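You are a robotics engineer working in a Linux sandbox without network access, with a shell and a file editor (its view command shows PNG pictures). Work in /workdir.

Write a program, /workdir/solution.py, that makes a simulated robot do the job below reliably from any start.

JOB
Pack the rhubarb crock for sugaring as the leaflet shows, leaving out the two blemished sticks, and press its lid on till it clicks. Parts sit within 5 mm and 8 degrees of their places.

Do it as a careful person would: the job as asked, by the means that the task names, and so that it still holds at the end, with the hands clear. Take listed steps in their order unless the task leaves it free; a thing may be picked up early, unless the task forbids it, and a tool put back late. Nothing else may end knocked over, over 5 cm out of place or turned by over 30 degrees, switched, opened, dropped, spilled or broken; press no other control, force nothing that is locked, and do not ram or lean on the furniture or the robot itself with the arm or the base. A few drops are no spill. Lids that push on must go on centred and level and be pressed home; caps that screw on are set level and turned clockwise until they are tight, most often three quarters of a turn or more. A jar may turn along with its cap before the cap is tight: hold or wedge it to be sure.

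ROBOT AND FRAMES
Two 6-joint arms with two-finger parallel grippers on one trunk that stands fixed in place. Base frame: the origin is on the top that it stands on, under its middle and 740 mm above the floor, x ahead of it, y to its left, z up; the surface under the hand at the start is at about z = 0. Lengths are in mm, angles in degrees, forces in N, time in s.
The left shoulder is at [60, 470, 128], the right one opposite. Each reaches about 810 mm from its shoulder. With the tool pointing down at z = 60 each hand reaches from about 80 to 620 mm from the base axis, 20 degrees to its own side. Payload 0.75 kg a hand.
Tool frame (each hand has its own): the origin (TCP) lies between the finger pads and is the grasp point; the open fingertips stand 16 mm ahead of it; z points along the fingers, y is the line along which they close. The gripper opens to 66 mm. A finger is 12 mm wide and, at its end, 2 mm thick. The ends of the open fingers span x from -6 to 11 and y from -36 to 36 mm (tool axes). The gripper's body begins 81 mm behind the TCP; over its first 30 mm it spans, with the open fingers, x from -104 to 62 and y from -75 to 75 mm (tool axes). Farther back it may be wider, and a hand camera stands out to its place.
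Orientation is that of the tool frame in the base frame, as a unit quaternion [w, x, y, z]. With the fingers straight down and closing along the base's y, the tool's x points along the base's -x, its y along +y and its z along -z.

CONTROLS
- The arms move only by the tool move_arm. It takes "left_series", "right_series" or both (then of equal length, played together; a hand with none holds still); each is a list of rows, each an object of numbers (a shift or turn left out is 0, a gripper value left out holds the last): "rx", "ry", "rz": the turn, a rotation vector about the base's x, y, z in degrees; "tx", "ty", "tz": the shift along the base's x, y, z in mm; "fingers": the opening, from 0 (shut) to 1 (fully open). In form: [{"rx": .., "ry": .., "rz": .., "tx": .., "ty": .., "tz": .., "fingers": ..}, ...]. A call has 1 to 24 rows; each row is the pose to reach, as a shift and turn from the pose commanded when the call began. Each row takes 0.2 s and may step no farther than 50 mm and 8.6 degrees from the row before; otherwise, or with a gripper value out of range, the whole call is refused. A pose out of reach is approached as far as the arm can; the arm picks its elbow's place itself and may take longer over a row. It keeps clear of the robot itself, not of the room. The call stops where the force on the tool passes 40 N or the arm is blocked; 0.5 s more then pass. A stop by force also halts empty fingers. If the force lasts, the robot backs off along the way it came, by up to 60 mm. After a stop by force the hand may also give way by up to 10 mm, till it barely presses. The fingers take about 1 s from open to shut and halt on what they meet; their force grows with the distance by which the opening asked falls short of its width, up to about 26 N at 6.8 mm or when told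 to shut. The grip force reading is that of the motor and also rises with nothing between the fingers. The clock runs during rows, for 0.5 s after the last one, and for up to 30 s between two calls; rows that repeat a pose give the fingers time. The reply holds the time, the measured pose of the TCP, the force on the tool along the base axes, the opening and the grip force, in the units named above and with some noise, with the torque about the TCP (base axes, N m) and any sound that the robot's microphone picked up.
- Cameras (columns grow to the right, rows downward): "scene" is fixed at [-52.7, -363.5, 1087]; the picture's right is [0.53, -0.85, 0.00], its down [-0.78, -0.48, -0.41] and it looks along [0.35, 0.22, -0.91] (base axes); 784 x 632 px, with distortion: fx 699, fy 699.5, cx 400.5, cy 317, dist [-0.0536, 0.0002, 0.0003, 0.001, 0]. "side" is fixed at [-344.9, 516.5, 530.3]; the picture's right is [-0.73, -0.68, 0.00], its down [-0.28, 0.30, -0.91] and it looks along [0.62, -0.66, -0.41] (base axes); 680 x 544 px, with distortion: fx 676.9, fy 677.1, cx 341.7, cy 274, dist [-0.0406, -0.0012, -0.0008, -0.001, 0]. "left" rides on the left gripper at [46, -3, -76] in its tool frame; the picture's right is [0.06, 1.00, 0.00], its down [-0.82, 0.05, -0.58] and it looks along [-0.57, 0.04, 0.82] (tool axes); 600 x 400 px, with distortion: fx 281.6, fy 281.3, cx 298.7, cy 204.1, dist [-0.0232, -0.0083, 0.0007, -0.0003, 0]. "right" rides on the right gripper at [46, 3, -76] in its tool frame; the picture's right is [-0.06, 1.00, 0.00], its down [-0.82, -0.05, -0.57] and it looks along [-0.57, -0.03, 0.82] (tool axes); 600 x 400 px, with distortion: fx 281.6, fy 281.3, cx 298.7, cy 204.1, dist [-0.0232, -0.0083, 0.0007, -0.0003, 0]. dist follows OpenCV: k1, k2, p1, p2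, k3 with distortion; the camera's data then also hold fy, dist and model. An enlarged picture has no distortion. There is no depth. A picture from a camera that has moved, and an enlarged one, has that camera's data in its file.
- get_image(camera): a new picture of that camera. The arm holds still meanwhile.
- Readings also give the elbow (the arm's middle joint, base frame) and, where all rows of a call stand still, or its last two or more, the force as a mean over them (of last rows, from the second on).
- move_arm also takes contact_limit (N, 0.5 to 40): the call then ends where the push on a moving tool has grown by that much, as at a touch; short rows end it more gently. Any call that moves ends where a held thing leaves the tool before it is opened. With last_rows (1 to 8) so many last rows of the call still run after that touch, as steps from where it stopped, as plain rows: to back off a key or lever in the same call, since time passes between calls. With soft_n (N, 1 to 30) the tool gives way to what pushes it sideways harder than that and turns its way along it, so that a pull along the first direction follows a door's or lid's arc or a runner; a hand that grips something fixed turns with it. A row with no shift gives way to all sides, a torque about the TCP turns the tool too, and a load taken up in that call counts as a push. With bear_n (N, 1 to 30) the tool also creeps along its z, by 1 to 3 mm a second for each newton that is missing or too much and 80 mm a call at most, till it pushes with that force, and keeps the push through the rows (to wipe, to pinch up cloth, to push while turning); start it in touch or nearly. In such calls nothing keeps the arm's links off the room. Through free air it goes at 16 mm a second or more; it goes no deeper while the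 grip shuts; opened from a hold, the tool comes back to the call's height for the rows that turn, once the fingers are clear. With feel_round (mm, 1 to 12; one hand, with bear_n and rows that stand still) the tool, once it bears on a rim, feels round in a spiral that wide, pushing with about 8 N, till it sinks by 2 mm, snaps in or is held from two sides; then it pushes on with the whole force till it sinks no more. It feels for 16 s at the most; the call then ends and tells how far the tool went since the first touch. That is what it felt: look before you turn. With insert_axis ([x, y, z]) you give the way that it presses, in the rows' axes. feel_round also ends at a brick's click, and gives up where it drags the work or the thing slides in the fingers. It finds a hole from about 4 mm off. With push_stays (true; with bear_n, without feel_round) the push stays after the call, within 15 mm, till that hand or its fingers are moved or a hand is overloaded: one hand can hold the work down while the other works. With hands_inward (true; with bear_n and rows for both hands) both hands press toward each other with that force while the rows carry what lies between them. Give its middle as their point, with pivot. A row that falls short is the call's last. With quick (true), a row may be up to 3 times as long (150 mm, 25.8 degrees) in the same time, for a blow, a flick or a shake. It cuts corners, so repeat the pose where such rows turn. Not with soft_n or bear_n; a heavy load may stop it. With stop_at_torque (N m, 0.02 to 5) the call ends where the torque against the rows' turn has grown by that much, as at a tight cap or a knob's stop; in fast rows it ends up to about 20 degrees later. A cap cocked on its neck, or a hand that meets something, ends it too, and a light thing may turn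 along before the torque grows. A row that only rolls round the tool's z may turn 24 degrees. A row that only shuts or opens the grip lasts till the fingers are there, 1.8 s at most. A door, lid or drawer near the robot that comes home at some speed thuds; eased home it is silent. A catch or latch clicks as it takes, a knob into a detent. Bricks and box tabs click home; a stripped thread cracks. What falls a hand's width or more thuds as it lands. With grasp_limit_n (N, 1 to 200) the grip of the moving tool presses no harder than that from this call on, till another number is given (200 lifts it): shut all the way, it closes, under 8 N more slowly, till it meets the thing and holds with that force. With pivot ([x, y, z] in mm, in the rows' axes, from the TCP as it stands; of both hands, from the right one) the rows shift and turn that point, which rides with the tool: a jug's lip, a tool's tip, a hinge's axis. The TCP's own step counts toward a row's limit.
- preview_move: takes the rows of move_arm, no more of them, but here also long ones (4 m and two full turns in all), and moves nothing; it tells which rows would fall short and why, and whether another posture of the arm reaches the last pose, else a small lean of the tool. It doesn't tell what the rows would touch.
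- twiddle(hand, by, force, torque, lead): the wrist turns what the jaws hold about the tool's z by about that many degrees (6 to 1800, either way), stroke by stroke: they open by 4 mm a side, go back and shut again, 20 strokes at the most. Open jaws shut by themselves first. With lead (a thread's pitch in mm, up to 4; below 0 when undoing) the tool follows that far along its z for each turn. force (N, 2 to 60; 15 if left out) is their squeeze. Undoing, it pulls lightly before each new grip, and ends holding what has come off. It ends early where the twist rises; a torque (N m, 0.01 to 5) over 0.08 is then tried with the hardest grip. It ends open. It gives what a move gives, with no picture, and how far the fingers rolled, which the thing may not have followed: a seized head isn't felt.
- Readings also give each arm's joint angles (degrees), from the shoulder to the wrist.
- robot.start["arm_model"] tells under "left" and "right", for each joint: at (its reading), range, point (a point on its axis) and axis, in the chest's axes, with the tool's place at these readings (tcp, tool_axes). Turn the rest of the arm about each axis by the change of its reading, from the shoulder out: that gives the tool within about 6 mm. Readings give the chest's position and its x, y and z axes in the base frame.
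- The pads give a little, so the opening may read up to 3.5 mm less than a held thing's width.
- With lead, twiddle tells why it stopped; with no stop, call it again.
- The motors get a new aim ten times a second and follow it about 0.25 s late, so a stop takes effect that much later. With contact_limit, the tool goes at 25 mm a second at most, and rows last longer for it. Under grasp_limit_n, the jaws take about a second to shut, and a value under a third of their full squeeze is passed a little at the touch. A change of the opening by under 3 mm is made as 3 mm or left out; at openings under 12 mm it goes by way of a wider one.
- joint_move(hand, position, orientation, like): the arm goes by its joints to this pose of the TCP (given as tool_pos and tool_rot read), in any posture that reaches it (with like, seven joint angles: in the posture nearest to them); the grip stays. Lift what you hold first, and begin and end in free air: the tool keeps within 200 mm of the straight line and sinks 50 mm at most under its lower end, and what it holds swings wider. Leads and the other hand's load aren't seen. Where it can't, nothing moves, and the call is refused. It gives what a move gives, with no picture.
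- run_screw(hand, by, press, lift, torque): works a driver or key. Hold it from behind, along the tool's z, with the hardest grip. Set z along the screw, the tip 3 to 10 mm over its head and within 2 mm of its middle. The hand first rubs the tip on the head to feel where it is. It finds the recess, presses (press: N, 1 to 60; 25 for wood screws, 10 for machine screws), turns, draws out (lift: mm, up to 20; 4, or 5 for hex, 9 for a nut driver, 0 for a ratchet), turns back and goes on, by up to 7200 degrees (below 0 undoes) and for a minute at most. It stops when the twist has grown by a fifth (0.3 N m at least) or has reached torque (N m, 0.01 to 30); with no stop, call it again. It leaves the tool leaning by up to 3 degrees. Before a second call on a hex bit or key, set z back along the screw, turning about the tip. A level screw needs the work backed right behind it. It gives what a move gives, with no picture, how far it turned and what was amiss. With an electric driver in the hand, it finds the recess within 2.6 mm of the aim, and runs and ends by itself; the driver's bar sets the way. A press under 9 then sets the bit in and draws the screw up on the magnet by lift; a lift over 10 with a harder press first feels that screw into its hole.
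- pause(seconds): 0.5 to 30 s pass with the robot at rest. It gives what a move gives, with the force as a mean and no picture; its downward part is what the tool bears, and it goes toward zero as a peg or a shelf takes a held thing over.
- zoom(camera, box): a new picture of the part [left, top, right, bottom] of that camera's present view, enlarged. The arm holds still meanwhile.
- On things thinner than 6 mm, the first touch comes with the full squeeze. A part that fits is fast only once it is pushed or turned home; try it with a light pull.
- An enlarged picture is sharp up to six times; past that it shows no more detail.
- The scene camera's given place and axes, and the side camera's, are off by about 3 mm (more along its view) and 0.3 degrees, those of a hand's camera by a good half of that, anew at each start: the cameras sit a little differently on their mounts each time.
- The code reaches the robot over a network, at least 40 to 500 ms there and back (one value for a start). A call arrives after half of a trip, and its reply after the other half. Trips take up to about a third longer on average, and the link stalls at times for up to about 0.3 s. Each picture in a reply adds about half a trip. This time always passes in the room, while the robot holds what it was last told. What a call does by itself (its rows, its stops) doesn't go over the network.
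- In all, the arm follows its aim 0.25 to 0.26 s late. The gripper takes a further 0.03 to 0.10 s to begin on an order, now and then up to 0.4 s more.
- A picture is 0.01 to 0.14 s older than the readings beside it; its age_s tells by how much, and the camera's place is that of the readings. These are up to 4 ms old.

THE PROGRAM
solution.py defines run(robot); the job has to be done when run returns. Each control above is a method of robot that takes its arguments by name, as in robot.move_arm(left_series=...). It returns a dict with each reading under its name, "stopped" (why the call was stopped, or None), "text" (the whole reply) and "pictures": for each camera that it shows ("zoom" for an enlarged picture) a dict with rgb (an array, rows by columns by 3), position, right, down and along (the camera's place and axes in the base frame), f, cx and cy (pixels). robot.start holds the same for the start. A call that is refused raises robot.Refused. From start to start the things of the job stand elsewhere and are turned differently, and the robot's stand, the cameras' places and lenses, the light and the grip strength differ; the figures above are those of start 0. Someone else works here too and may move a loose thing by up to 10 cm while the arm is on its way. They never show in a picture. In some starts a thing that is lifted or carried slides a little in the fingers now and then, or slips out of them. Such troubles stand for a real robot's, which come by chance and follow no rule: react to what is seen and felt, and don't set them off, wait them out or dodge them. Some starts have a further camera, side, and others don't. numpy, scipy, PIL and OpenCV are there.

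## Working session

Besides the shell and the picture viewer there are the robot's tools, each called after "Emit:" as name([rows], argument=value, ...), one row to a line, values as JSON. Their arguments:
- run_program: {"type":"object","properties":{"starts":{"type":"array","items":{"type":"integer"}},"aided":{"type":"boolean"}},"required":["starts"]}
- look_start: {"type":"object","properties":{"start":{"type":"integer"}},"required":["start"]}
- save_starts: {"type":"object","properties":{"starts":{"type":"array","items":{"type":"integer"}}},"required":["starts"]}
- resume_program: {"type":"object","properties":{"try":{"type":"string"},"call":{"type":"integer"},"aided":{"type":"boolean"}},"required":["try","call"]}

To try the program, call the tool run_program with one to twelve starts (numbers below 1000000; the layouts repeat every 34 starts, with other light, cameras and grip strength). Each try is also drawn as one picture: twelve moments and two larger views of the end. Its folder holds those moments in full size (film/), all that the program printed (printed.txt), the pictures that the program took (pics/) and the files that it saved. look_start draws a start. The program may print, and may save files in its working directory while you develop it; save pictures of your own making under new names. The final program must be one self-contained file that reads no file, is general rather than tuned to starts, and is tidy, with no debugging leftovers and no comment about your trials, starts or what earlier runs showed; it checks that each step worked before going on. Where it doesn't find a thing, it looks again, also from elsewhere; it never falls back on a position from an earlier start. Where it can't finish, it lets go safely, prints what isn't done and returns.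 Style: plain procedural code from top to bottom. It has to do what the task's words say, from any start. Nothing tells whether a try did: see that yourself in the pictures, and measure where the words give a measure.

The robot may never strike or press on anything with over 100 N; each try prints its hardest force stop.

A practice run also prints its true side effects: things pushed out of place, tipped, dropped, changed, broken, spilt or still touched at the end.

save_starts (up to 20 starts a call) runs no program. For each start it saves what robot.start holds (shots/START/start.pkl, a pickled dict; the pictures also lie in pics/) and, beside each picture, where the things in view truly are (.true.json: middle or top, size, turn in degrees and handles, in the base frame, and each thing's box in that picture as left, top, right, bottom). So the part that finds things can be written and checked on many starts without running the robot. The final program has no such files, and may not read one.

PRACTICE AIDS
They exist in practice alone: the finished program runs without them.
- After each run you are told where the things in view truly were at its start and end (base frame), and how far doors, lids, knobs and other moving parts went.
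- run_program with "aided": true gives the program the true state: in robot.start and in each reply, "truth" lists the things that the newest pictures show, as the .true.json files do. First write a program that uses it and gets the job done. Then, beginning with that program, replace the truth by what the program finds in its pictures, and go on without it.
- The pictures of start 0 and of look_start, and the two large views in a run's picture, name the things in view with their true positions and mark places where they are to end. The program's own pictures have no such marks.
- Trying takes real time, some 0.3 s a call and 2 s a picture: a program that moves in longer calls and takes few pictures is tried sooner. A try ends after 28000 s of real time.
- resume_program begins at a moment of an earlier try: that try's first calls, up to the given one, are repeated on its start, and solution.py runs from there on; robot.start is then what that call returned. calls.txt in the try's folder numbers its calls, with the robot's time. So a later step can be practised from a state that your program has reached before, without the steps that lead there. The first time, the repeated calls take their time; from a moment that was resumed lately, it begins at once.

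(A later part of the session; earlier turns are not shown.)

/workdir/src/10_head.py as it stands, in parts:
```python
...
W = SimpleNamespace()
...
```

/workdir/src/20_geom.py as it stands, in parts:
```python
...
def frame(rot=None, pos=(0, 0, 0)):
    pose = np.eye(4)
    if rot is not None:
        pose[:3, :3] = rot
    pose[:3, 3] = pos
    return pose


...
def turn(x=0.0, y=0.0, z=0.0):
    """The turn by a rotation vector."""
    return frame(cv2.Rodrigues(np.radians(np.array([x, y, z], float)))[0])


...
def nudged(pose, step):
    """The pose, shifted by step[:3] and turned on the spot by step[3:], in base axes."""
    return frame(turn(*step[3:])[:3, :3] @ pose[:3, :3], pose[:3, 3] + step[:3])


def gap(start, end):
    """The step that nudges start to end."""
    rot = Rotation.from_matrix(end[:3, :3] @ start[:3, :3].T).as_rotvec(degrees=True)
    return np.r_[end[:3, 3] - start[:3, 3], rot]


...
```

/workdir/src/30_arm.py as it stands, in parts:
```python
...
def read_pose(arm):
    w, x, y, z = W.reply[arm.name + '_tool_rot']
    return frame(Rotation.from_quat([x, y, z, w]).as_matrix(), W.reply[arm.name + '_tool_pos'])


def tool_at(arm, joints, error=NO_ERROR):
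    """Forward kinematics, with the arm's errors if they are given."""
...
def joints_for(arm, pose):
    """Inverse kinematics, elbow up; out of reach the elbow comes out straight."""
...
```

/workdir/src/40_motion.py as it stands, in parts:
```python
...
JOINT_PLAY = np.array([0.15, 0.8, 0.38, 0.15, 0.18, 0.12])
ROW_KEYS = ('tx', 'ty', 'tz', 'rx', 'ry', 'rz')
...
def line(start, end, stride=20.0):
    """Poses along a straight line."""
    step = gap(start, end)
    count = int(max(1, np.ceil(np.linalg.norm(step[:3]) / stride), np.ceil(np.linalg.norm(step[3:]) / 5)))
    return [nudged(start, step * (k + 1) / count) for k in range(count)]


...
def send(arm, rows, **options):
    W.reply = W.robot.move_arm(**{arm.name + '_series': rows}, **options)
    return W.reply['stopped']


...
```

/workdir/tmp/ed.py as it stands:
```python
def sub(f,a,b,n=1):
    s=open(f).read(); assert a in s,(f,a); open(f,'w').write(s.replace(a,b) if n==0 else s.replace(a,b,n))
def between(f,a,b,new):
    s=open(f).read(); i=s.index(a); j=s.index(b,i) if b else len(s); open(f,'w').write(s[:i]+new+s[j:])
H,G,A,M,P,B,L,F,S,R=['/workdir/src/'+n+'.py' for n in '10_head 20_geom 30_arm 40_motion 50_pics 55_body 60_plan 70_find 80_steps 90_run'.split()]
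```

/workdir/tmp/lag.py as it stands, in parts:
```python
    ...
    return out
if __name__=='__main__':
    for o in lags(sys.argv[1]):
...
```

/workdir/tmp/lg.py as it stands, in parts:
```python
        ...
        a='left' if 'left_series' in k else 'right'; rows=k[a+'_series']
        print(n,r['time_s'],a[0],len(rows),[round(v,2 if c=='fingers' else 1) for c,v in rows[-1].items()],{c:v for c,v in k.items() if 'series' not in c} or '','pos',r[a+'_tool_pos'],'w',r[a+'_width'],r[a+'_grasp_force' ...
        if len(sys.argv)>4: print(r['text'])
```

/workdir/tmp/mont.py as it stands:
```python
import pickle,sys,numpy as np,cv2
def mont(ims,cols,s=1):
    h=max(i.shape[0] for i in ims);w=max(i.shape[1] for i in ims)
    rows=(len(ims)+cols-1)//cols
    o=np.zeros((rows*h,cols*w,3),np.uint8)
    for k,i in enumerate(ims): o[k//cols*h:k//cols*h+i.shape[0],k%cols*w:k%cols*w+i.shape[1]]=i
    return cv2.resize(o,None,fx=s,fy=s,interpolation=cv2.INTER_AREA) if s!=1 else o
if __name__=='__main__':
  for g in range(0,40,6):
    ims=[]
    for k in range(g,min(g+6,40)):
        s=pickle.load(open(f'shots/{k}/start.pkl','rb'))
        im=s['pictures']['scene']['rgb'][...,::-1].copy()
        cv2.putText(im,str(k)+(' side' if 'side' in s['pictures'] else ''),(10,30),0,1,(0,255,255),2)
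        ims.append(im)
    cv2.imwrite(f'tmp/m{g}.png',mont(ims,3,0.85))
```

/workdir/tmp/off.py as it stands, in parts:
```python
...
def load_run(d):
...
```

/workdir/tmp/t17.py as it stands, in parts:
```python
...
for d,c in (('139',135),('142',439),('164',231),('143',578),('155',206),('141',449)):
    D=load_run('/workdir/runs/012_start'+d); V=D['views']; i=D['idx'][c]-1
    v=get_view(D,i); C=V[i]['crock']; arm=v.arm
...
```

View /workdir/tmp/a.png

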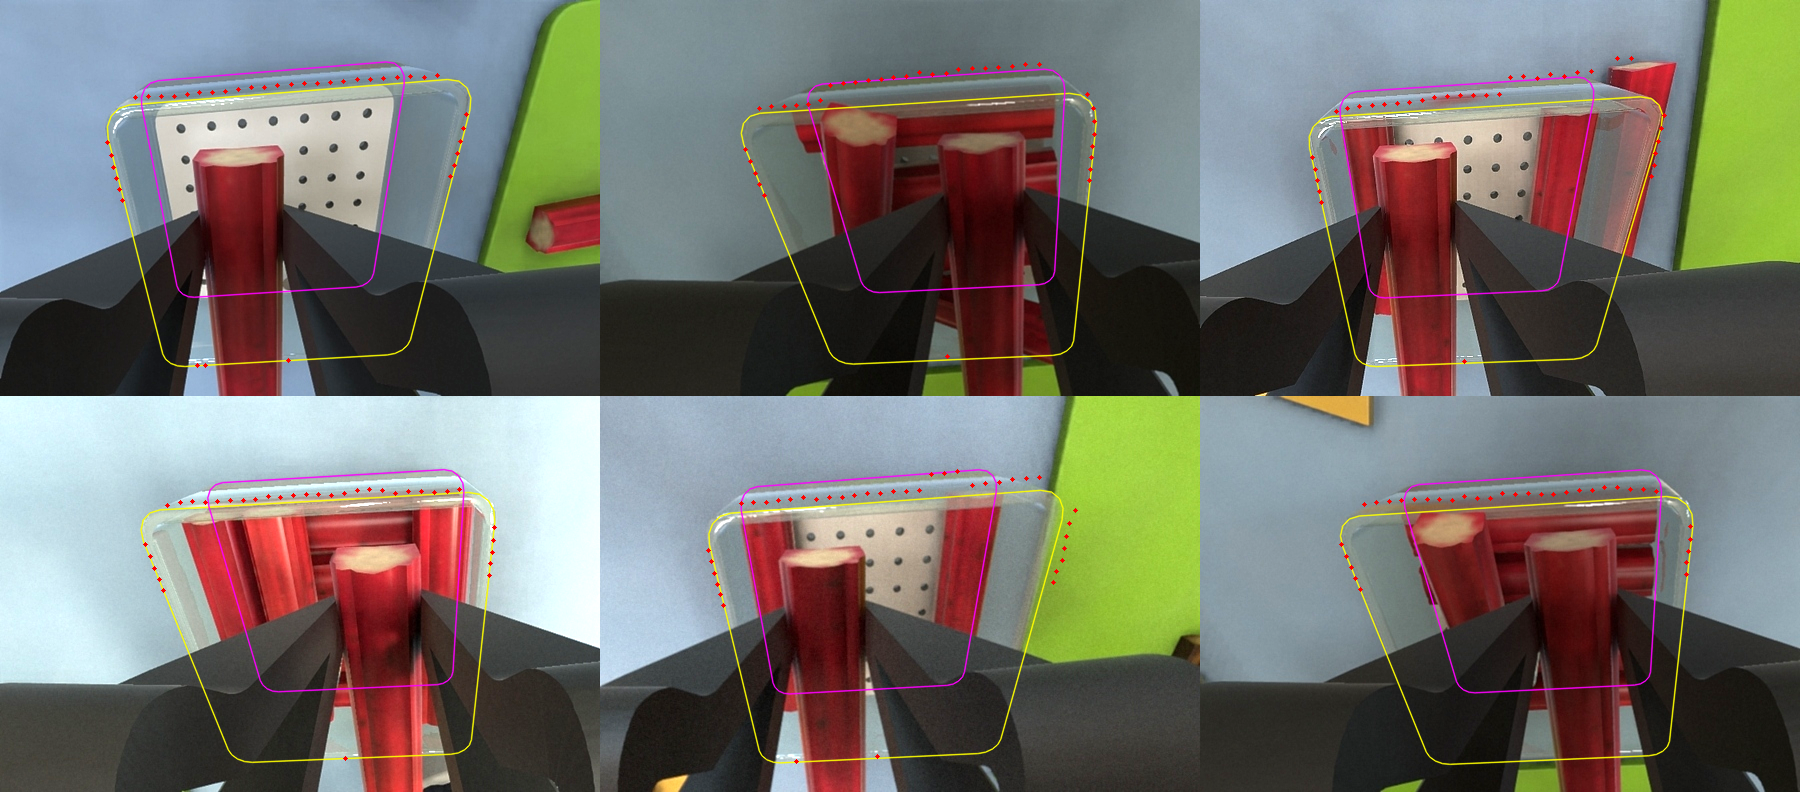

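```bash
cd /workdir && for d in runs/012_*; do echo "== $d"; grep -B1 "TROUBLE" $d/dev.txt | grep -v "^--" | cut -c1-170 | awk 'NR<=12'; done
```

```text
== runs/012_start136
41 lower 53.0 None [-2.2 -1.2 -4.6 -0.5  0.5 -0.3] [1.8, 0.2, 3.8]
41 TROUBLE the grid did not go down into its place
786 grip [-0.4 -0.3  1.1  0.1 -0.1 -0.2]
788 TROUBLE the weight slipped out of the fingers
821 lower 67.0 None [ 0.3 -0.7 -4.2 -0.4  0.5  0.1] [-1.2, -0.6, 4.5]
821 TROUBLE the weight did not go down into its place
861 lower 67.0 None [-1.   0.5 -5.  -0.5  0.4  0.4] [0.1, 1.4, 7.2]
861 TROUBLE the weight did not go down into its place
894 lower 55.0 None [ -1.   -3.3 -11.7  -0.9   1.1  -0.1] [-5.7, -2.4, 28.5]
894 TROUBLE the weight did not go down into its place
928 lower 67.0 None [-1.3 -2.  -4.6 -0.2  0.4  0.1] [-0.1, 0.7, 13.9]
928 TROUBLE the weight did not go down into its place
== runs/012_start137
681 lower 55.0 None [-1.1  0.  -3.7  0.2 -0.  -0.3] [-1.4, -1.9, 22.1]
681 TROUBLE the weight did not go down into its place
716 lower 55.0 None [-1.5 -0.5 -5.  -0.5  0.3 -0.4] [1.6, -0.8, 23.4]
716 TROUBLE the weight did not go down into its place
751 lower 55.0 None [-1.1 -1.4 -4.3 -0.3  0.4 -0.1] [0.1, -1.4, 16.3]
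751 TROUBLE the weight did not go down into its place
783 lower 55.0 None [-0.8 -0.4 -3.8 -0.1  0.4 -0.2] [2.0, 0.4, 10.7]
783 TROUBLE the weight did not go down into its place
817 lower 55.0 None [-0.3 -2.4 -5.4 -0.9  0.2  0.2] [-1.2, 0.3, 18.0]
817 TROUBLE the weight did not go down into its place
849 lower 55.0 None [-0.8 -2.4 -6.4 -0.5  0.4  0.1] [-1.2, 1.3, 17.7]
849 TROUBLE the weight did not go down into its place
== runs/012_start138
294 held [36.3  0.4  2.6  0.2  3.1] 5.04
295 TROUBLE row 1 steps farther than a row can; nothing moved
756 lower 55.0 None [ 0.  -2.8 -7.7 -1.   0.4 -1.1] [-1.8, -0.2, 18.6]
756 TROUBLE the weight did not go down into its place
798 lower 55.0 None [-1.1 -3.4 -8.1 -1.   0.9 -0.8] [-1.7, -0.1, 20.1]
798 TROUBLE the weight did not go down into its place
835 lower 67.0 None [ 0.9 -2.6 -3.3 -0.7  0.  -0.1] [-0.1, 1.7, 5.0]
835 TROUBLE the weight did not go down into its place
875 lower 55.0 None [-0.2 -3.  -7.9 -1.   0.5 -0.7] [-3.1, -2.0, 21.5]
875 TROUBLE the weight did not go down into its place
915 lower 67.0 None [ 0.9  0.8 -3.2 -0.1  0.3 -0.8] [0.1, 1.8, 7.9]
915 TROUBLE the weight did not go down into its place
== runs/012_start139
632 lower 67.0 None [-0.  -1.6 -3.6 -0.8  0.5  0.1] [-0.4, -1.1, 3.2]
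632 TROUBLE the weight did not go down into its place
675 lower 55.0 None [-0.5 -1.9 -9.1 -0.9  0.7 -0.3] [-1.1, -0.6, 12.5]
675 TROUBLE the weight did not go down into its place
711 lower 67.0 None [ 1.1  0.  -4.1 -0.7  0.2 -0. ] [0.6, 2.1, 4.4]
711 TROUBLE the weight did not go down into its place
747 lower 67.0 None [ 0.1 -0.9 -4.9 -0.5  0.3  0.2] [0.5, 2.6, 4.3]
747 TROUBLE the weight did not go down into its place
780 lower 67.0 None [ 0.5 -0.2 -4.7 -0.7  0.5 -0.1] [0.6, 2.2, 4.7]
780 TROUBLE the weight did not go down into its place
814 lower 67.0 None [-0.2 -1.6 -4.8 -0.4  0.2 -0.2] [0.2, 3.4, 5.4]
814 TROUBLE the weight did not go down into its place
== runs/012_start141
342 held [34.9 -0.7  1.6 -0.1  3.2] 3.46
343 TROUBLE row 1 steps farther than a row can; nothing moved
575 held [35.5 -1.1  2.1 -0.4  2.6] -1.05
576 TROUBLE row 1 steps farther than a row can; nothing moved
667 lower 67.0 None [-1.  -0.5 -4.  -0.4  0.2 -0.1] [1.6, 1.2, 5.7]
667 TROUBLE the weight did not go down into its place
697 lower 67.0 None [-1.2 -1.4 -3.8 -0.4  0.6 -0.1] [0.4, 0.7, 5.2]
697 TROUBLE the weight did not go down into its place
730 lower 67.0 None [-2.2 -0.1 -3.7 -0.1  0.5  0.1] [0.7, 0.9, 5.4]
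730 TROUBLE the weight did not go down into its place
770 lower 55.0 None [-0.6 -2.3 -6.4 -0.7  0.8 -0.5] [0.8, 4.3, 14.5]
770 TROUBLE the weight did not go down into its place
== runs/012_start142
697 lower 67.0 None [-3.2 -1.5 -5.  -0.4  0.6  0.1] [2.5, 3.3, 12.0]
697 TROUBLE the weight did not go down into its place
732 lower 67.0 None [-0.8 -1.7 -4.1 -0.4  0.3  0.3] [1.0, 2.7, 11.5]
732 TROUBLE the weight did not go down into its place
763 lower 67.0 None [-2.2 -2.2 -3.3 -0.5  0.3  0.5] [-0.3, -0.1, 12.8]
763 TROUBLE the weight did not go down into its place
800 lower 67.0 None [-0.9 -1.6 -3.7 -0.3  0.2 -0.3] [0.9, 3.0, 9.3]
800 TROUBLE the weight did not go down into its place
839 lower 55.0 None [-6.1 -3.6 -9.6 -1.5  1.   0.5] [5.8, 6.5, 28.9]
839 TROUBLE the weight did not go down into its place
874 lower 67.0 None [-1.7 -2.1 -4.9 -0.8  0.3 -0. ] [1.5, 3.1, 6.9]
874 TROUBLE the weight did not go down into its place
== runs/012_start143
613 lower 67.0 None [-0.7 -1.  -3.7 -0.9  0.1  0. ] [0.2, 1.0, 2.2]
613 TROUBLE the weight did not go down into its place
== runs/012_start147
39 lower 13.0 None [ 1.2  0.5 -3.9 -0.1  0.   0.2] [1.2, 1.5, 3.3]
39 TROUBLE the grid did not go down into its place
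328 load stick 0.34 [-1.2 -2.8  2.1  0.   1.3 -0.8] 167.38 20.1
328 TROUBLE the stick does not lie in the hand as it should
666 lower 67.0 None [-0.9 -2.3 -3.4 -0.2  0.5 -0.1] [7.5, 10.6, 7.3]
666 TROUBLE the weight did not go down into its place
707 lower 67.0 None [-0.1  0.8 -3.1 -0.1  0.2  0. ] [4.3, 4.8, 11.7]
707 TROUBLE the weight did not go down into its place
740 lower 67.0 None [-0.4 -0.2 -5.5 -0.4  0.3  0. ] [1.2, 1.3, 8.0]
740 TROUBLE the weight did not go down into its place
776 lower 67.0 None [ 0.1 -1.2 -3.3  0.   0.4 -0.3] [2.8, 5.2, 9.8]
776 TROUBLE the weight did not go down into its place
== runs/012_start149
507 load stick 0.95 [ 0.6  1.7 -1.3  0.2 -1.5 -0.3] -172.33 18.8
507 TROUBLE there is no free place to lay a stick
== runs/012_start155
254 survey []
254 TROUBLE the left arm could not be calibrated
291 survey []
291 TROUBLE the left arm could not be calibrated
328 survey []
328 TROUBLE the left arm could not be calibrated
365 survey []
365 TROUBLE the left arm could not be calibrated
402 survey []
402 TROUBLE the left arm could not be calibrated
439 survey []
439 TROUBLE the left arm could not be calibrated
== runs/012_start159
111 held [35.7  0.4 -0.9  0.4  7.1] 0.87
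112 TROUBLE row 1 steps farther than a row can; nothing moved
636 load stick 0.94 [ 0.9  1.3 -2.9  0.5  4.9 -0.7] -170.38 18.5
636 TROUBLE there is no free place to lay a stick
== runs/012_start164
```

```bash
cd /workdir/tmp && cat > t18.py <<'E'
from off import *
import matplotlib; matplotlib.use('Agg'); import matplotlib.pyplot as plt
def series(d,name='right'):
    D=load_run(d); arm=D['arms'][name]; W.reply=D['start']; cmd=read_pose(arm); out=[]; qc=joints_for(arm,cmd); qr=qc.copy()
    for n,f,k,r in D['log']:
        W.reply=r
        if name+'_tool_pos' not in r: continue
        rows=k.get(name+'_series') if f=='move_arm' else None
        path=[joints_for(arm,nudged(cmd,np.array([row.get(c,0) for c in ROW_KEYS]))) for row in rows] if rows else []
        if rows: cmd=nudged(cmd,np.array([rows[-1].get(c,0) for c in ROW_KEYS]))
        q=joints_for(arm,read_pose(arm))
        out.append(dict(n=n,t=r['time_s'],path=np.array([qc]+path),q0=qr,q=q,stopped=r.get('stopped'),F=r[name+'_force'],w=r[name+'_width'],pose=read_pose(arm),cmd=cmd))
        qc=joints_for(arm,cmd); qr=q
    return arm,out
if __name__=='__main__':
    arm,S=series('/workdir/runs/012_start'+sys.argv[1])
    fig,ax=plt.subplots(6,1,figsize=(18,12))
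    for j in range(6):
        e=np.array([s['path'][-1][j]-s['q'][j] for s in S]); dq=np.array([s['q'][j]-s['q0'][j] for s in S]); n=[s['n'] for s in S]
        ax[j].scatter(n,e,c=np.where(dq>0.03,'r',np.where(dq<-0.03,'b','0.7')),s=8); ax[j].grid()
    plt.tight_layout(); plt.savefig('a.png',dpi=90)
E
python3 t18.py 141
```

```text
Traceback (most recent call last):
  File "/workdir/tmp/t18.py", line 2, in <module>
    import matplotlib; matplotlib.use('Agg'); import matplotlib.pyplot as plt
    ^^^^^^^^^^^^^^^^^
ModuleNotFoundError: No module named 'matplotlib'
```

View /workdir/tmp/a.png

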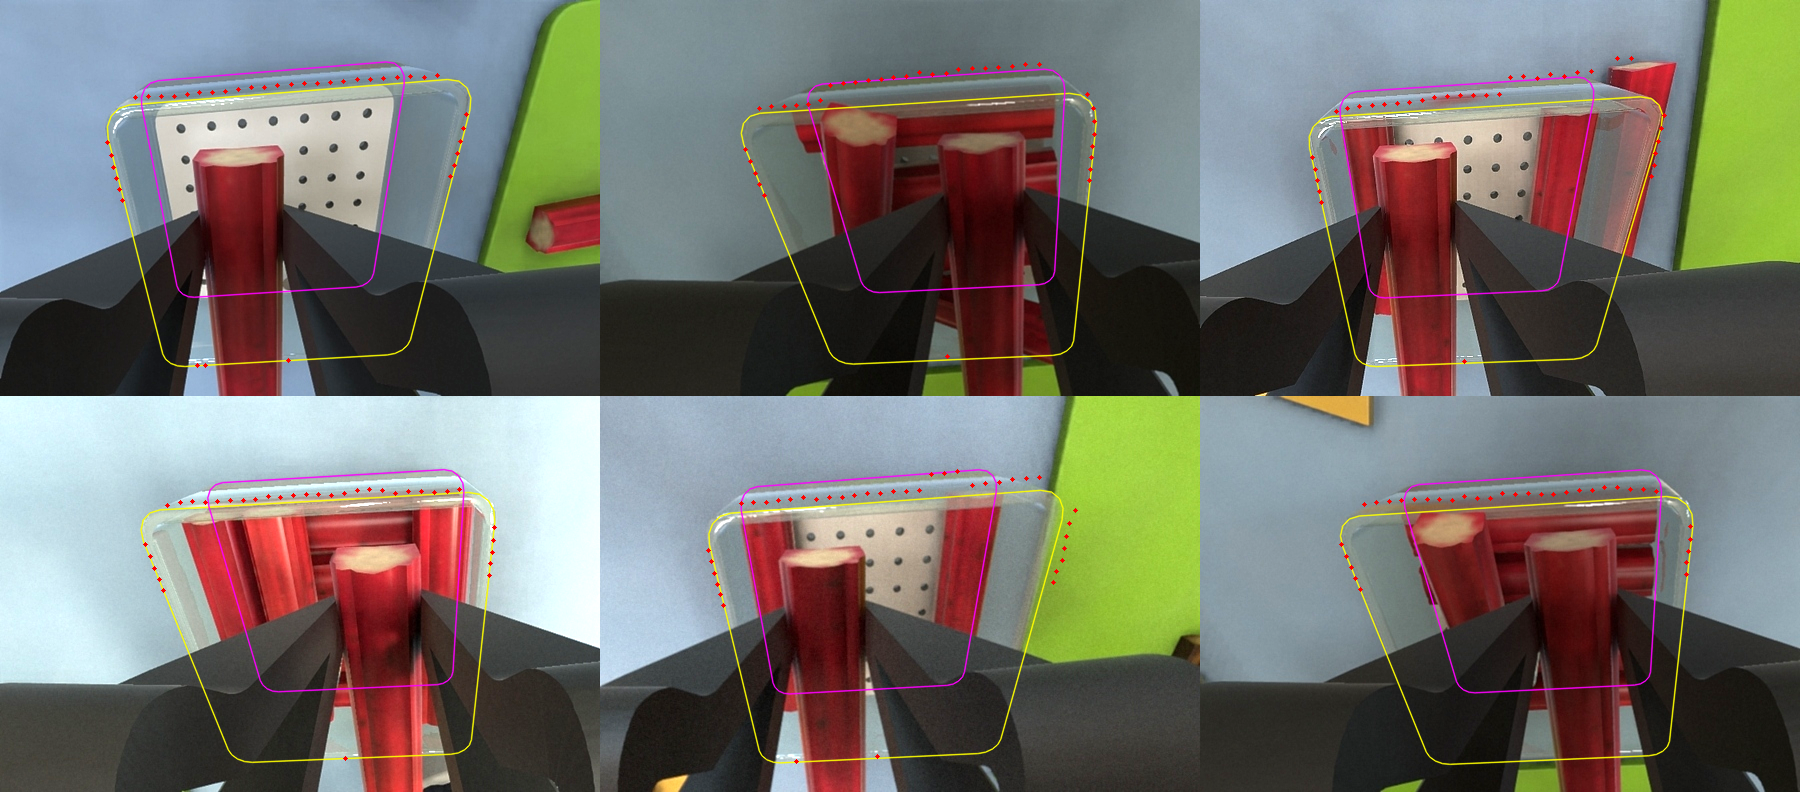

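```bash
cd /workdir/tmp && cat > plot.py <<'E'
import cv2,numpy as np
def scatter(x,y,c=None,size=(1400,170),title='',ylim=None):
    x=np.asarray(x,float); y=np.asarray(y,float); w,h=size; im=np.full((h,w,3),255,np.uint8)
    lo,hi=ylim or np.percentile(y,[0.3,99.7]); pad=(hi-lo)*.08+1e-6; lo-=pad; hi+=pad
    X=lambda v:int(50+(v-x.min())/(np.ptp(x)+1e-9)*(w-60)); Y=lambda v:int(h-(v-lo)/(hi-lo)*h)
    st=10**np.floor(np.log10((hi-lo)/2.5)); st*= 5 if (hi-lo)/st>16 else 2 if (hi-lo)/st>8 else 1
    for g in np.arange(np.ceil(lo/st)*st,hi,st): cv2.line(im,(45,Y(g)),(w,Y(g)),(220,220,220),1); cv2.putText(im,'%.2g'%round(g,6),(0,Y(g)+4),0,.4,(0,0,0))
    for i in range(len(x)): cv2.circle(im,(X(x[i]),Y(y[i])),2,(0,0,0) if c is None else c[i],-1)
    cv2.putText(im,title+' x %.3g..%.3g'%(x.min(),x.max()),(60,12),0,.45,(0,100,0)); im[-1]=0
    return im
E
sed -i '/matplotlib/d' t18.py && python3 - <<'E'
exec(open('/workdir/tmp/ed.py').read())
between('/workdir/tmp/t18.py',"    fig,ax",None,"""    from plot import scatter; ims=[]
    for j in range(6):
        e=np.array([s['path'][-1][j]-s['q'][j] for s in S]); dq=np.array([s['q'][j]-s['q0'][j] for s in S]); n=[s['n'] for s in S]
        ims.append(scatter(n,e,[(0,0,255) if d>.03 else (255,0,0) if d<-.03 else (180,180,180) for d in dq],title=str(j)))
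    cv2.imwrite('a.png',np.vstack(ims))
""")
E
python3 t18.py 141
```

```text
(no output)
```

View /workdir/tmp/a.png

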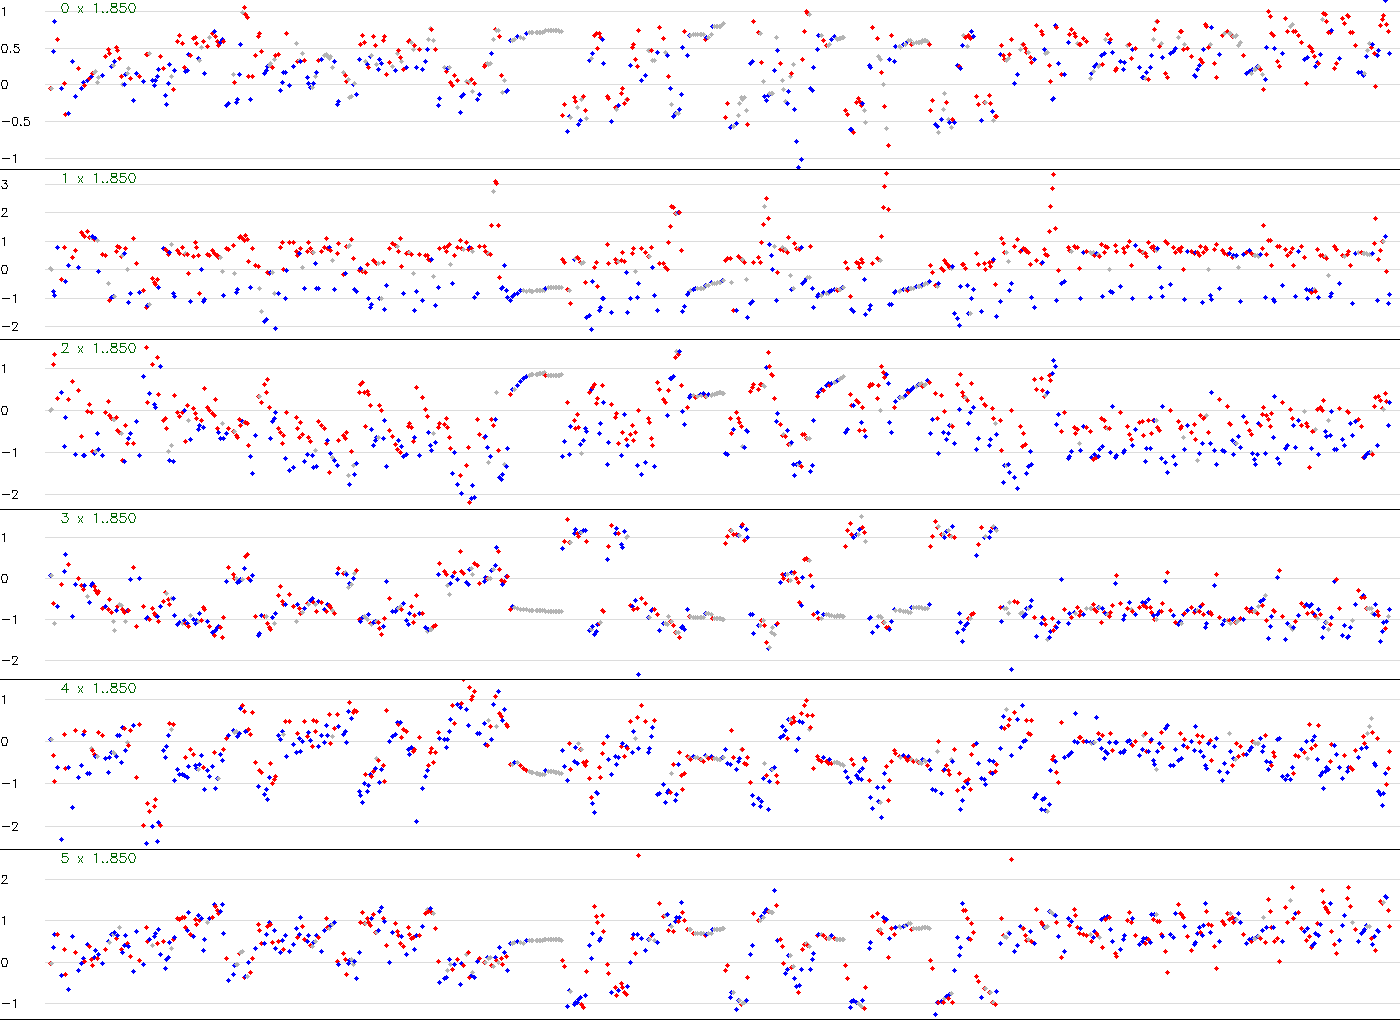

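```bash
cd /workdir/tmp && cat > t19.py <<'E'
from t18 import *
from plot import scatter
def fit(run):
    arm,S=series('/workdir/runs/012_start'+run)
    stop=[s['n'] for s in S if s['stopped']]+[1e9]
    S=[s for s in S if s['n']<stop[0]]
    M=[s for s in S if len(s['path'])>1 and np.linalg.norm(np.array(s['F']))<9]
    def lag(x,s): 
        c=s['cmd']; return joints_for(arm,frame(c[:3,:3]@turn(*x[3:6])[:3,:3],c[:3,3]+x[:3]))-s['q']
    def lev(s):
        q=s['q']; return np.array([[5.4,3.2,.7],[0,3.2,.7],[0,0,.7]])@np.sin(np.radians([q[1]+arm.bend,q[1]+q[2],q[1]+q[2]+q[4]]))
    way=np.array([np.sign(s['path'][-1]-s['path'][-2])*(np.abs(s['q']-s['q0'])>.15)*(np.sign(s['path'][-1]-s['path'][-2])==np.sign(s['q']-s['q0'])) for s in M]); LV=np.array([lev(s) for s in M])
    def res(x):
        E=np.array([lag(x,s) for s in M])-way*x[6:12]; E[:,[1,2,4]]-=LV*x[12:15]+x[15:18]
        return E
    r=least_squares(lambda x:np.r_[(res(x)*(way!=0)).ravel(),x[15:]*.01],np.zeros(18),loss='soft_l1',f_scale=.1,max_nfev=15)
    E=res(r.x); print(run,len(M),r.x,[round(np.median(np.abs(E[way[:,j]!=0,j])),2) for j in range(6)])
    return arm,S,M,way,E,r.x,LV
if __name__=='__main__':
  for run in sys.argv[1:]:
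    arm,S,M,way,E,x,LV=fit(run)
  ims=[]
  for j in range(6):
    k=way[:,j]!=0; last=np.array([abs(s['path'][-1][j]-s['path'][-2][j]) for s in M]); y=(E[:,j]*way[:,j]+x[6+j]); c=[(0,0,255) if w>0 else (255,0,0) for w in way[k,j]]
    ims.append(np.hstack([scatter(np.minimum(last[k],3),y[k],c,(600,170),'%d lag vs last step'%j),scatter(np.array([s['q'][j] for s in M])[k],y[k],c,(500,170),'q'),scatter(LV[k,min(max(j-1,0),2)],y[k],c,(500,170),'lever')]))
  cv2.imwrite('a.png',np.vstack(ims))
E
python3 t19.py 143 164 139 141
```

```text
143 399 [-0.47  0.05  4.68 -0.94 -0.63  0.04  0.19  0.7   0.4   0.14  0.17  0.06 -0.14 -0.03  0.47 -0.12 -0.08 -0.41] [np.float64(0.12), np.float64(0.16), np.float64(0.22), np.float64(0.13), np.float64(0.16), np.float64(0.22)]
164 73 [-0.37 -0.08  5.98 -0.29 -0.8   0.06  0.18  0.5   0.49  0.12  0.17  0.16 -0.14  0.11 -1.88 -0.09 -1.01  0.18] [np.float64(0.09), np.float64(0.13), np.float64(0.11), np.float64(0.09), np.float64(0.12), np.float64(0.09)]
139 177 [ 0.26  0.35  7.93 -0.94 -0.71  0.01  0.11  0.71  0.44  0.07  0.21  0.05 -0.17 -0.07 -0.49  0.04 -0.29 -0.06] [np.float64(0.08), np.float64(0.1), np.float64(0.15), np.float64(0.11), np.float64(0.17), np.float64(0.16)]
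141 434 [-0.37 -0.5   5.26 -0.75 -0.68 -0.01  0.19  0.76  0.41  0.08  0.21  0.15 -0.19 -0.28 -0.47  0.07  0.4  -0.09] [np.float64(0.09), np.float64(0.11), np.float64(0.14), np.float64(0.11), np.float64(0.14), np.float64(0.14)]
```

View /workdir/tmp/a.png

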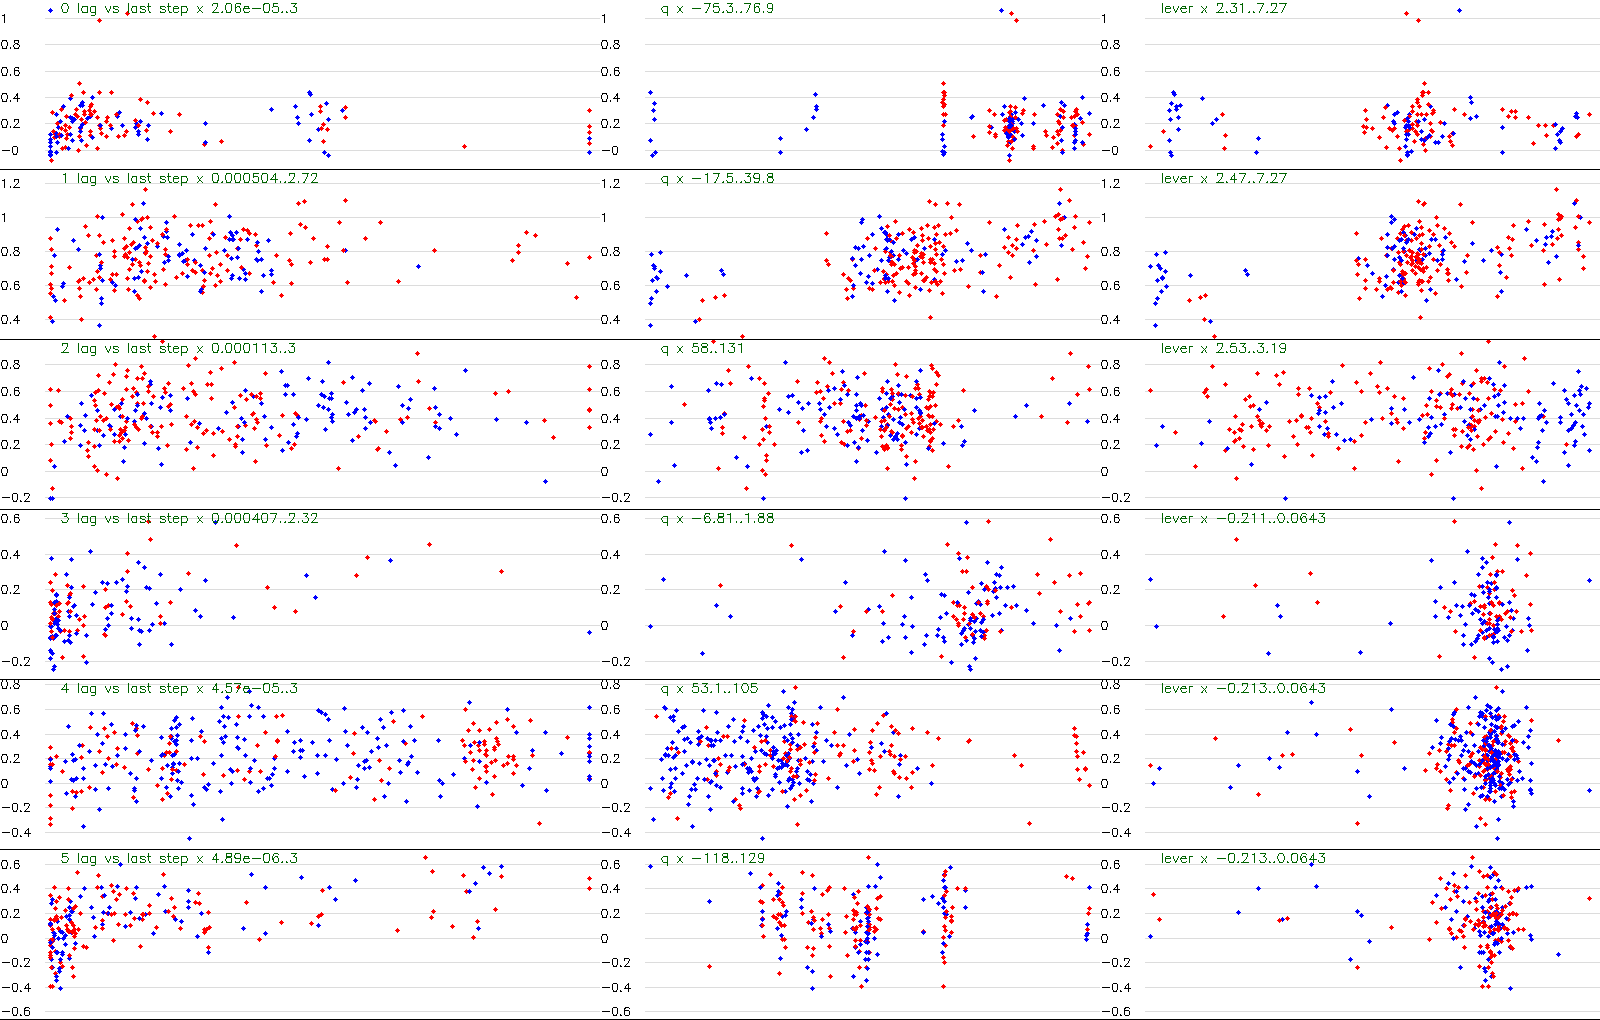

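```bash
cd /workdir/tmp && cat > t20.py <<'E'
from t19 import *
arm,S,M,way,E,x,LV=fit('141')
k=(way[:,[0,1,2,4]]!=0).all(1)
C=np.array([gap(tool_at(arm,s['q']),tool_at(arm,s['q']+e)) for s,e in zip(M,E)])
print('cart std',C[k].std(0),'joint std',E[k].std(0)); print(np.corrcoef(E[k].T))
for j in range(6):
    kk=(way[1:,j]!=0)&(way[:-1,j]!=0); print(j,'lag1 corr',np.corrcoef(E[1:,j][kk],E[:-1,j][kk])[0,1].round(2))
for s,w,e in list(zip(M,way,E))[60:100]: print(s['n'],len(s['path'])-1,'dc',s['path'][-1]-s['path'][0],'dq',s['q']-s['q0'],'lag',e+w*x[6:12])
E
python3 t20.py | cut -c1-190
```

```text
141 434 [-0.37 -0.5   5.26 -0.75 -0.68 -0.01  0.19  0.76  0.41  0.08  0.21  0.15 -0.19 -0.28 -0.47  0.07  0.4  -0.09] [np.float64(0.09), np.float64(0.11), np.float64(0.14), np.float64(0.11),
cart std [0.54 0.68 1.09 0.2  0.15 0.17] joint std [0.12 0.16 0.18 0.14 0.2  0.2 ]
[[ 1.    0.05 -0.06 -0.53 -0.1   0.46]
 [ 0.05  1.   -0.31 -0.19  0.32  0.29]
 [-0.06 -0.31  1.   -0.11 -0.78 -0.14]
 [-0.53 -0.19 -0.11  1.    0.12 -0.55]
 [-0.1   0.32 -0.78  0.12  1.    0.19]
 [ 0.46  0.29 -0.14 -0.55  0.19  1.  ]]
0 lag1 corr -0.15
1 lag1 corr 0.19
2 lag1 corr 0.14
3 lag1 corr -0.05
4 lag1 corr 0.09
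5 lag1 corr 0.11
104 2 dc [ 0.18  1.6  -0.04 -0.27 -0.7   0.41] dq [ 0.13  1.41  0.04 -0.11 -0.94  0.37] lag [ 0.2   0.78  0.24 -0.14  0.05 -0.07]
105 1 dc [-0.   -0.    0.    0.01  0.4  -0.01] dq [-0.03  0.11  0.04  0.08  0.06 -0.31] lag [ 0.23  0.67  0.19 -0.21  0.38  0.24]
106 4 dc [ 0.04  1.97  1.81 -0.33 -3.1   0.47] dq [ 0.11  2.01  1.43 -0.46 -2.24  0.5 ] lag [ 0.16  0.58  0.61 -0.05 -0.51  0.13]
107 1 dc [-0.   -0.01 -0.66 -0.02 -0.42  0.02] dq [ 0.07  0.04  0.04 -0.08 -0.65  0.13] lag [ 0.09  0.55 -0.09  0.03 -0.28 -0.  ]
108 1 dc [-0.    0.   -0.27 -0.   -0.    0.  ] dq [ 0.04  0.06 -0.18 -0.04  0.    0.06] lag [ 0.05  0.49 -0.19  0.07 -0.29 -0.07]
109 1 dc [-0.   -0.   -0.34  0.01  0.51 -0.02] dq [-0.03 -0.   -0.19  0.05 -0.06 -0.06] lag [ 0.08  0.5  -0.34  0.02  0.29 -0.  ]
110 1 dc [ 0.01 -0.52  0.38 -0.1  -0.18  0.07] dq [-0.04 -0.01  0.02  0.13 -0.04 -0.11] lag [ 0.12 -0.    0.02 -0.2   0.15  0.17]
111 6 dc [ 0.17 -8.11 -7.77  0.51 15.11 -0.77] dq [ 0.19 -7.27 -7.39  0.03 14.84 -0.05] lag [ 0.1  -0.67 -0.55  0.11  0.52 -0.21]
113 20 dc [-13.98   2.83  -6.54   0.35   5.41  76.6 ] dq [-13.11   1.17  -6.67  -0.54   5.15  77.19] lag [-0.28  0.58  0.29 -0.06 -0.22  0.06]
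114 1 dc [-1.45  0.04  3.83  1.94 -5.73 -1.7 ] dq [-1.48  0.08  3.7   1.6  -5.79 -1.17] lag [-0.27  0.5   0.46  0.3  -0.18 -0.47]
117 1 dc [ 0.4   1.5   1.12  0.33 -1.24 -0.47] dq [ 0.01  1.36  1.19  0.5  -1.36 -0.62] lag [ 0.12  0.62  0.43  0.14 -0.07 -0.32]
118 1 dc [ 0.07 -0.95  0.02 -0.   -0.01  0.  ] dq [ 0.17  0.03  0.02  0.09  0.03 -0.21] lag [ 0.01 -0.35  0.4   0.04 -0.1  -0.12]
119 1 dc [-0.31 -0.91 -0.01 -0.   -0.    0.  ] dq [-0.03 -0.24  0.09 -0.01 -0.02 -0.03] lag [-0.26 -1.    0.28  0.05 -0.08 -0.09]
120 1 dc [-0.   -0.72 -0.02 -0.25 -0.24 -0.01] dq [-0.05 -0.81  0.03 -0.14 -0.1   0.01] lag [-0.22 -0.9   0.22 -0.06 -0.2  -0.11]
121 5 dc [ 0.03  4.88  4.49 -0.14 -8.03  0.42] dq [-0.31  3.02  4.05 -0.17 -8.12  0.14] lag [ 0.12  0.88  0.79 -0.04 -0.19  0.17]
122 1 dc [ 0.35  0.82 -0.02  0.    0.43 -0.  ] dq [-0.06  0.78  0.12 -0.05 -0.17 -0.02] lag [0.53 0.9  0.66 0.02 0.39 0.2 ]
123 1 dc [ 0.43  0.01 -0.01  0.    0.23  0.  ] dq [-0.    0.09 -0.09  0.01  0.16 -0.01] lag [0.97 0.82 0.75 0.01 0.46 0.21]
124 1 dc [ 0.43  0.01 -0.01  0.    0.18  0.  ] dq [ 0.36  0.07  0.02 -0.26  0.33  0.6 ] lag [ 1.04  0.76  0.71  0.27  0.31 -0.4 ]
125 1 dc [-0.    0.98  0.89  0.38 -2.39 -0.01] dq [ 0.1   0.8   0.88  0.07 -1.93 -0.03] lag [ 0.94  0.93  0.75  0.58 -0.18 -0.37]
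126 1 dc [ 0.    0.    0.27  0.11 -0.65 -0.  ] dq [ 0.04  0.14  0.29  0.07 -0.69  0.01] lag [ 0.9   0.79  0.72  0.62 -0.15 -0.38]
127 1 dc [-0.01 -0.68 -0.33 -0.17  0.15  0.11] dq [ 0.79  0.13  0.2   0.42  0.14 -0.24] lag [ 0.1  -0.01  0.17  0.03 -0.13 -0.04]
128 7 dc [-0.98 -6.35 -7.23 -0.2  12.51 -0.06] dq [-0.66 -5.47 -6.98 -0.15 12.62  0.17] lag [-0.21 -0.78 -0.24 -0.02 -0.13 -0.27]
133 2 dc [ 1.44  4.41  1.64 -2.91 -3.82  2.08] dq [ 1.19  4.43  0.71 -2.44 -3.23  1.49] lag [ 0.27  0.97  0.5  -0.36 -0.29  0.29]
134 1 dc [ 0.1  -0.77  0.01  0.    0.7  -0.02] dq [ 0.06  0.02  0.02 -0.07  0.32  0.14] lag [ 0.31  0.19  0.46 -0.29  0.11  0.15]
139 3 dc [-0.02  1.98  2.15 -0.03 -3.01  0.22] dq [-0.08  0.31  1.85  0.14 -2.76  0.04] lag [-0.13  0.7   0.97 -0.01 -0.62  0.11]
140 1 dc [ 0.    0.01  0.82 -0.01 -1.01  0.02] dq [-0.01  0.05  1.48  0.1  -1.54 -0.09] lag [-0.13  0.65  0.33 -0.11 -0.09  0.2 ]
143 1 dc [ 0.08 -0.74 -0.02 -0.15  0.18  0.12] dq [-0.03 -0.   -0.1  -0.    0.09 -0.19] lag [-0.04 -0.04  0.   -0.   -0.12  0.02]
144 6 dc [  0.15  -4.03 -10.76   0.13  14.02  -0.62] dq [  0.09  -2.8  -10.9   -0.12  13.95  -0.17] lag [ 0.01 -1.   -0.28  0.19  0.15 -0.18]
147 5 dc [-0.89  4.6   5.2   2.13 -8.82 -1.22] dq [-0.4   3.01  5.29  1.89 -8.72 -0.94] lag [-0.37  0.78  0.31  0.48 -0.14 -0.21]
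148 1 dc [-0.38  1.46 -0.03 -0.   -0.86  0.01] dq [-0.49  1.26  0.22  0.37 -1.06 -0.29] lag [-0.25  0.97  0.09  0.11  0.04  0.08]
149 1 dc [ 0.04 -0.81  0.3   0.15 -0.05 -0.12] dq [-0.08  0.16  0.11  0.21  0.02  0.09] lag [-0.13  0.02  0.26  0.05 -0.02 -0.13]
150 5 dc [-0.12 -4.1  -8.84 -0.07 12.19  0.22] dq [-0.13 -3.09 -8.29 -0.05 11.9  -0.11] lag [-0.12 -0.85 -0.47  0.01  0.36  0.34]
153 7 dc [ -4.03  20.6  -32.49  15.13  39.92 -16.54] dq [ -3.32  19.62 -31.12  12.32  39.09 -13.09] lag [-0.34  0.88 -0.76  0.41  0.51 -0.42]
155 3 dc [-0.55  7.13 -1.56  0.75 -1.61 -0.99] dq [-0.8   7.12 -1.64  1.05 -1.07 -1.16] lag [-0.08  0.89 -0.57  0.1  -0.14 -0.25]
157 2 dc [ 0.32  0.62  2.35 -0.38 -3.1   0.28] dq [-0.01  0.92  1.16 -0.02 -2.9  -0.11] lag [ 0.25  0.57  0.65 -0.23 -0.35  0.08]
158 1 dc [ 0.16  0.    0.    0.02  1.11 -0.03] dq [ 0.41  0.15  0.28 -0.39  0.66  0.19] lag [ 0.    0.41  0.36  0.16  0.1  -0.11]
159 1 dc [ 0.   -0.   -0.   -0.01 -0.73  0.01] dq [-0.01 -0.05  0.21  0.09 -0.63 -0.06] lag [ 0.01  0.47  0.16  0.07 -0.01 -0.06]
160 3 dc [-0.08  1.56  1.81 -0.06 -3.47  0.3 ] dq [-0.06  1.38  1.44  0.06 -3.14 -0.1 ] lag [-0.01  0.62  0.56 -0.02 -0.36  0.28]
161 1 dc [ 0.11 -0.62 -0.26  0.03  0.17 -0.12] dq [-0.01  0.03  0.05  0.   -0.07  0.09] lag [ 0.1  -0.01  0.24  0.01 -0.11  0.07]
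162 6 dc [ 0.   -7.63 -7.76  0.07 14.64 -0.17] dq [ 0.1  -6.87 -7.14 -0.03 14.17  0.13] lag [ 0.   -0.64 -0.58  0.02  0.5  -0.01]
```

```bash
cd /workdir/tmp && cat > t21.py <<'E'
from t18 import *
data=[]
for run in ('141','143','139','137','138','142','164','159'):
    D=load_run('/workdir/runs/012_start'+run); arm=D['arms']['right']; W.reply=D['start']; q=joints_for(arm,read_pose(arm)); seq=[]
    for n,f,k,r in D['log']:
        W.reply=r
        if 'right_tool_pos' not in r: continue
        q0,q=q,joints_for(arm,read_pose(arm))
        if k.get('right_series'): seq.append((q0,[np.array([row.get(c,0) for c in ROW_KEYS]) for row in k['right_series'][-3:]],q,r['stopped'],np.linalg.norm(r['right_force'])))
    data.append((arm,seq))
def levers(arm,q): return np.array([[5.4,3.2,.7],[0,3.2,.7],[0,0,.7]])@np.sin(np.radians([q[1]+arm.bend,q[1]+q[2],q[1]+q[2]+q[4]]))
def test(gain,play,sag,clip=9,big=None):
    E=[];B=[]
    for arm,seq in data:
        S=lambda q:np.r_[0,levers(arm,q)[:2]*sag[:2],0,levers(arm,q)[2]*sag[2],0]
        rest=seq[0][0].copy()
        for q0,rows,q,stopped,F in seq:
            c=tool_at(arm,rest+S(q0)); p=q0.copy()
            for row in rows:
                r=joints_for(arm,nudged(c,row)); r=r-S(r); p=np.clip(p,r-play,r+play)
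            miss=p-q; moved=(np.abs(p-q0)>.05)|(np.abs(q-q0)>.15)
            size=np.linalg.norm(rows[-1][:3])
            g=gain if size<60 or big is None else big
            rest=r-g*miss*moved
            rest=q+np.clip(rest-q,-play*clip,play*clip)
            if stopped: rest=q.copy()
            elif F<8: E.append(gap(tool_at(arm,q),tool_at(arm,p))); B.append(size)
    E=np.array(E);B=np.array(B); rs=lambda e:1.48*np.median(np.abs(e),0)
    print(gain,play,sag,clip,big,'\n   small',rs(E[B<8]),'mid',rs(E[(B>=8)&(B<60)])[:3],'big',rs(E[B>=60])[:3],'p95',np.percentile(np.abs(E[B<60]),95,0)[:3])
pl=np.array([.17,.72,.42,.1,.19,.12])
test(0,JOINT_PLAY,np.zeros(3),1)
for g in (1,.5,.3): test(g,pl,np.array([-.16,-.13,-.3]))
test(.3,pl,np.array([-.16,-.13,-.3]),9,.6)
test(.3,pl,np.array([-.16,-.2,-.3]),9,.6)
test(.3,pl*.85,np.array([-.16,-.13,-.3]),9,.6)
E
python3 t21.py
```

```text
0 [0.15 0.8  0.38 0.15 0.18 0.12] [0. 0. 0.] 1 None 
   small [0.59 0.74 1.06 0.18 0.16 0.15] mid [1.01 1.33 2.14] big [1.31 1.83 3.52] p95 [2.   2.34 4.  ]
1 [0.17 0.72 0.42 0.1  0.19 0.12] [-0.16 -0.13 -0.3 ] 9 None 
   small [0.56 0.71 0.67 0.18 0.15 0.14] mid [0.77 0.83 1.33] big [0.92 1.02 2.07] p95 [1.75 1.82 2.87]
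0.5 [0.17 0.72 0.42 0.1  0.19 0.12] [-0.16 -0.13 -0.3 ] 9 None 
   small [0.5  0.62 0.6  0.16 0.13 0.13] mid [0.7  0.7  1.12] big [0.79 0.95 2.  ] p95 [1.71 1.58 2.36]
0.3 [0.17 0.72 0.42 0.1  0.19 0.12] [-0.16 -0.13 -0.3 ] 9 None 
   small [0.53 0.6  0.64 0.16 0.13 0.13] mid [0.65 0.7  1.12] big [0.78 0.93 2.07] p95 [1.84 1.55 2.35]
0.3 [0.17 0.72 0.42 0.1  0.19 0.12] [-0.16 -0.13 -0.3 ] 9 0.6 
   small [0.51 0.59 0.64 0.16 0.13 0.13] mid [0.66 0.71 1.12] big [0.78 0.9  1.89] p95 [1.84 1.56 2.35]
0.3 [0.17 0.72 0.42 0.1  0.19 0.12] [-0.16 -0.2  -0.3 ] 9 0.6 
   small [0.51 0.62 0.62 0.16 0.13 0.13] mid [0.64 0.67 1.13] big [0.8  0.89 1.92] p95 [1.81 1.52 2.33]
0.3 [0.14 0.61 0.36 0.09 0.16 0.1 ] [-0.16 -0.13 -0.3 ] 9 0.6 
   small [0.56 0.62 0.7  0.16 0.14 0.14] mid [0.67 0.68 1.67] big [0.78 0.84 2.86] p95 [1.82 1.53 3.2 ]
```

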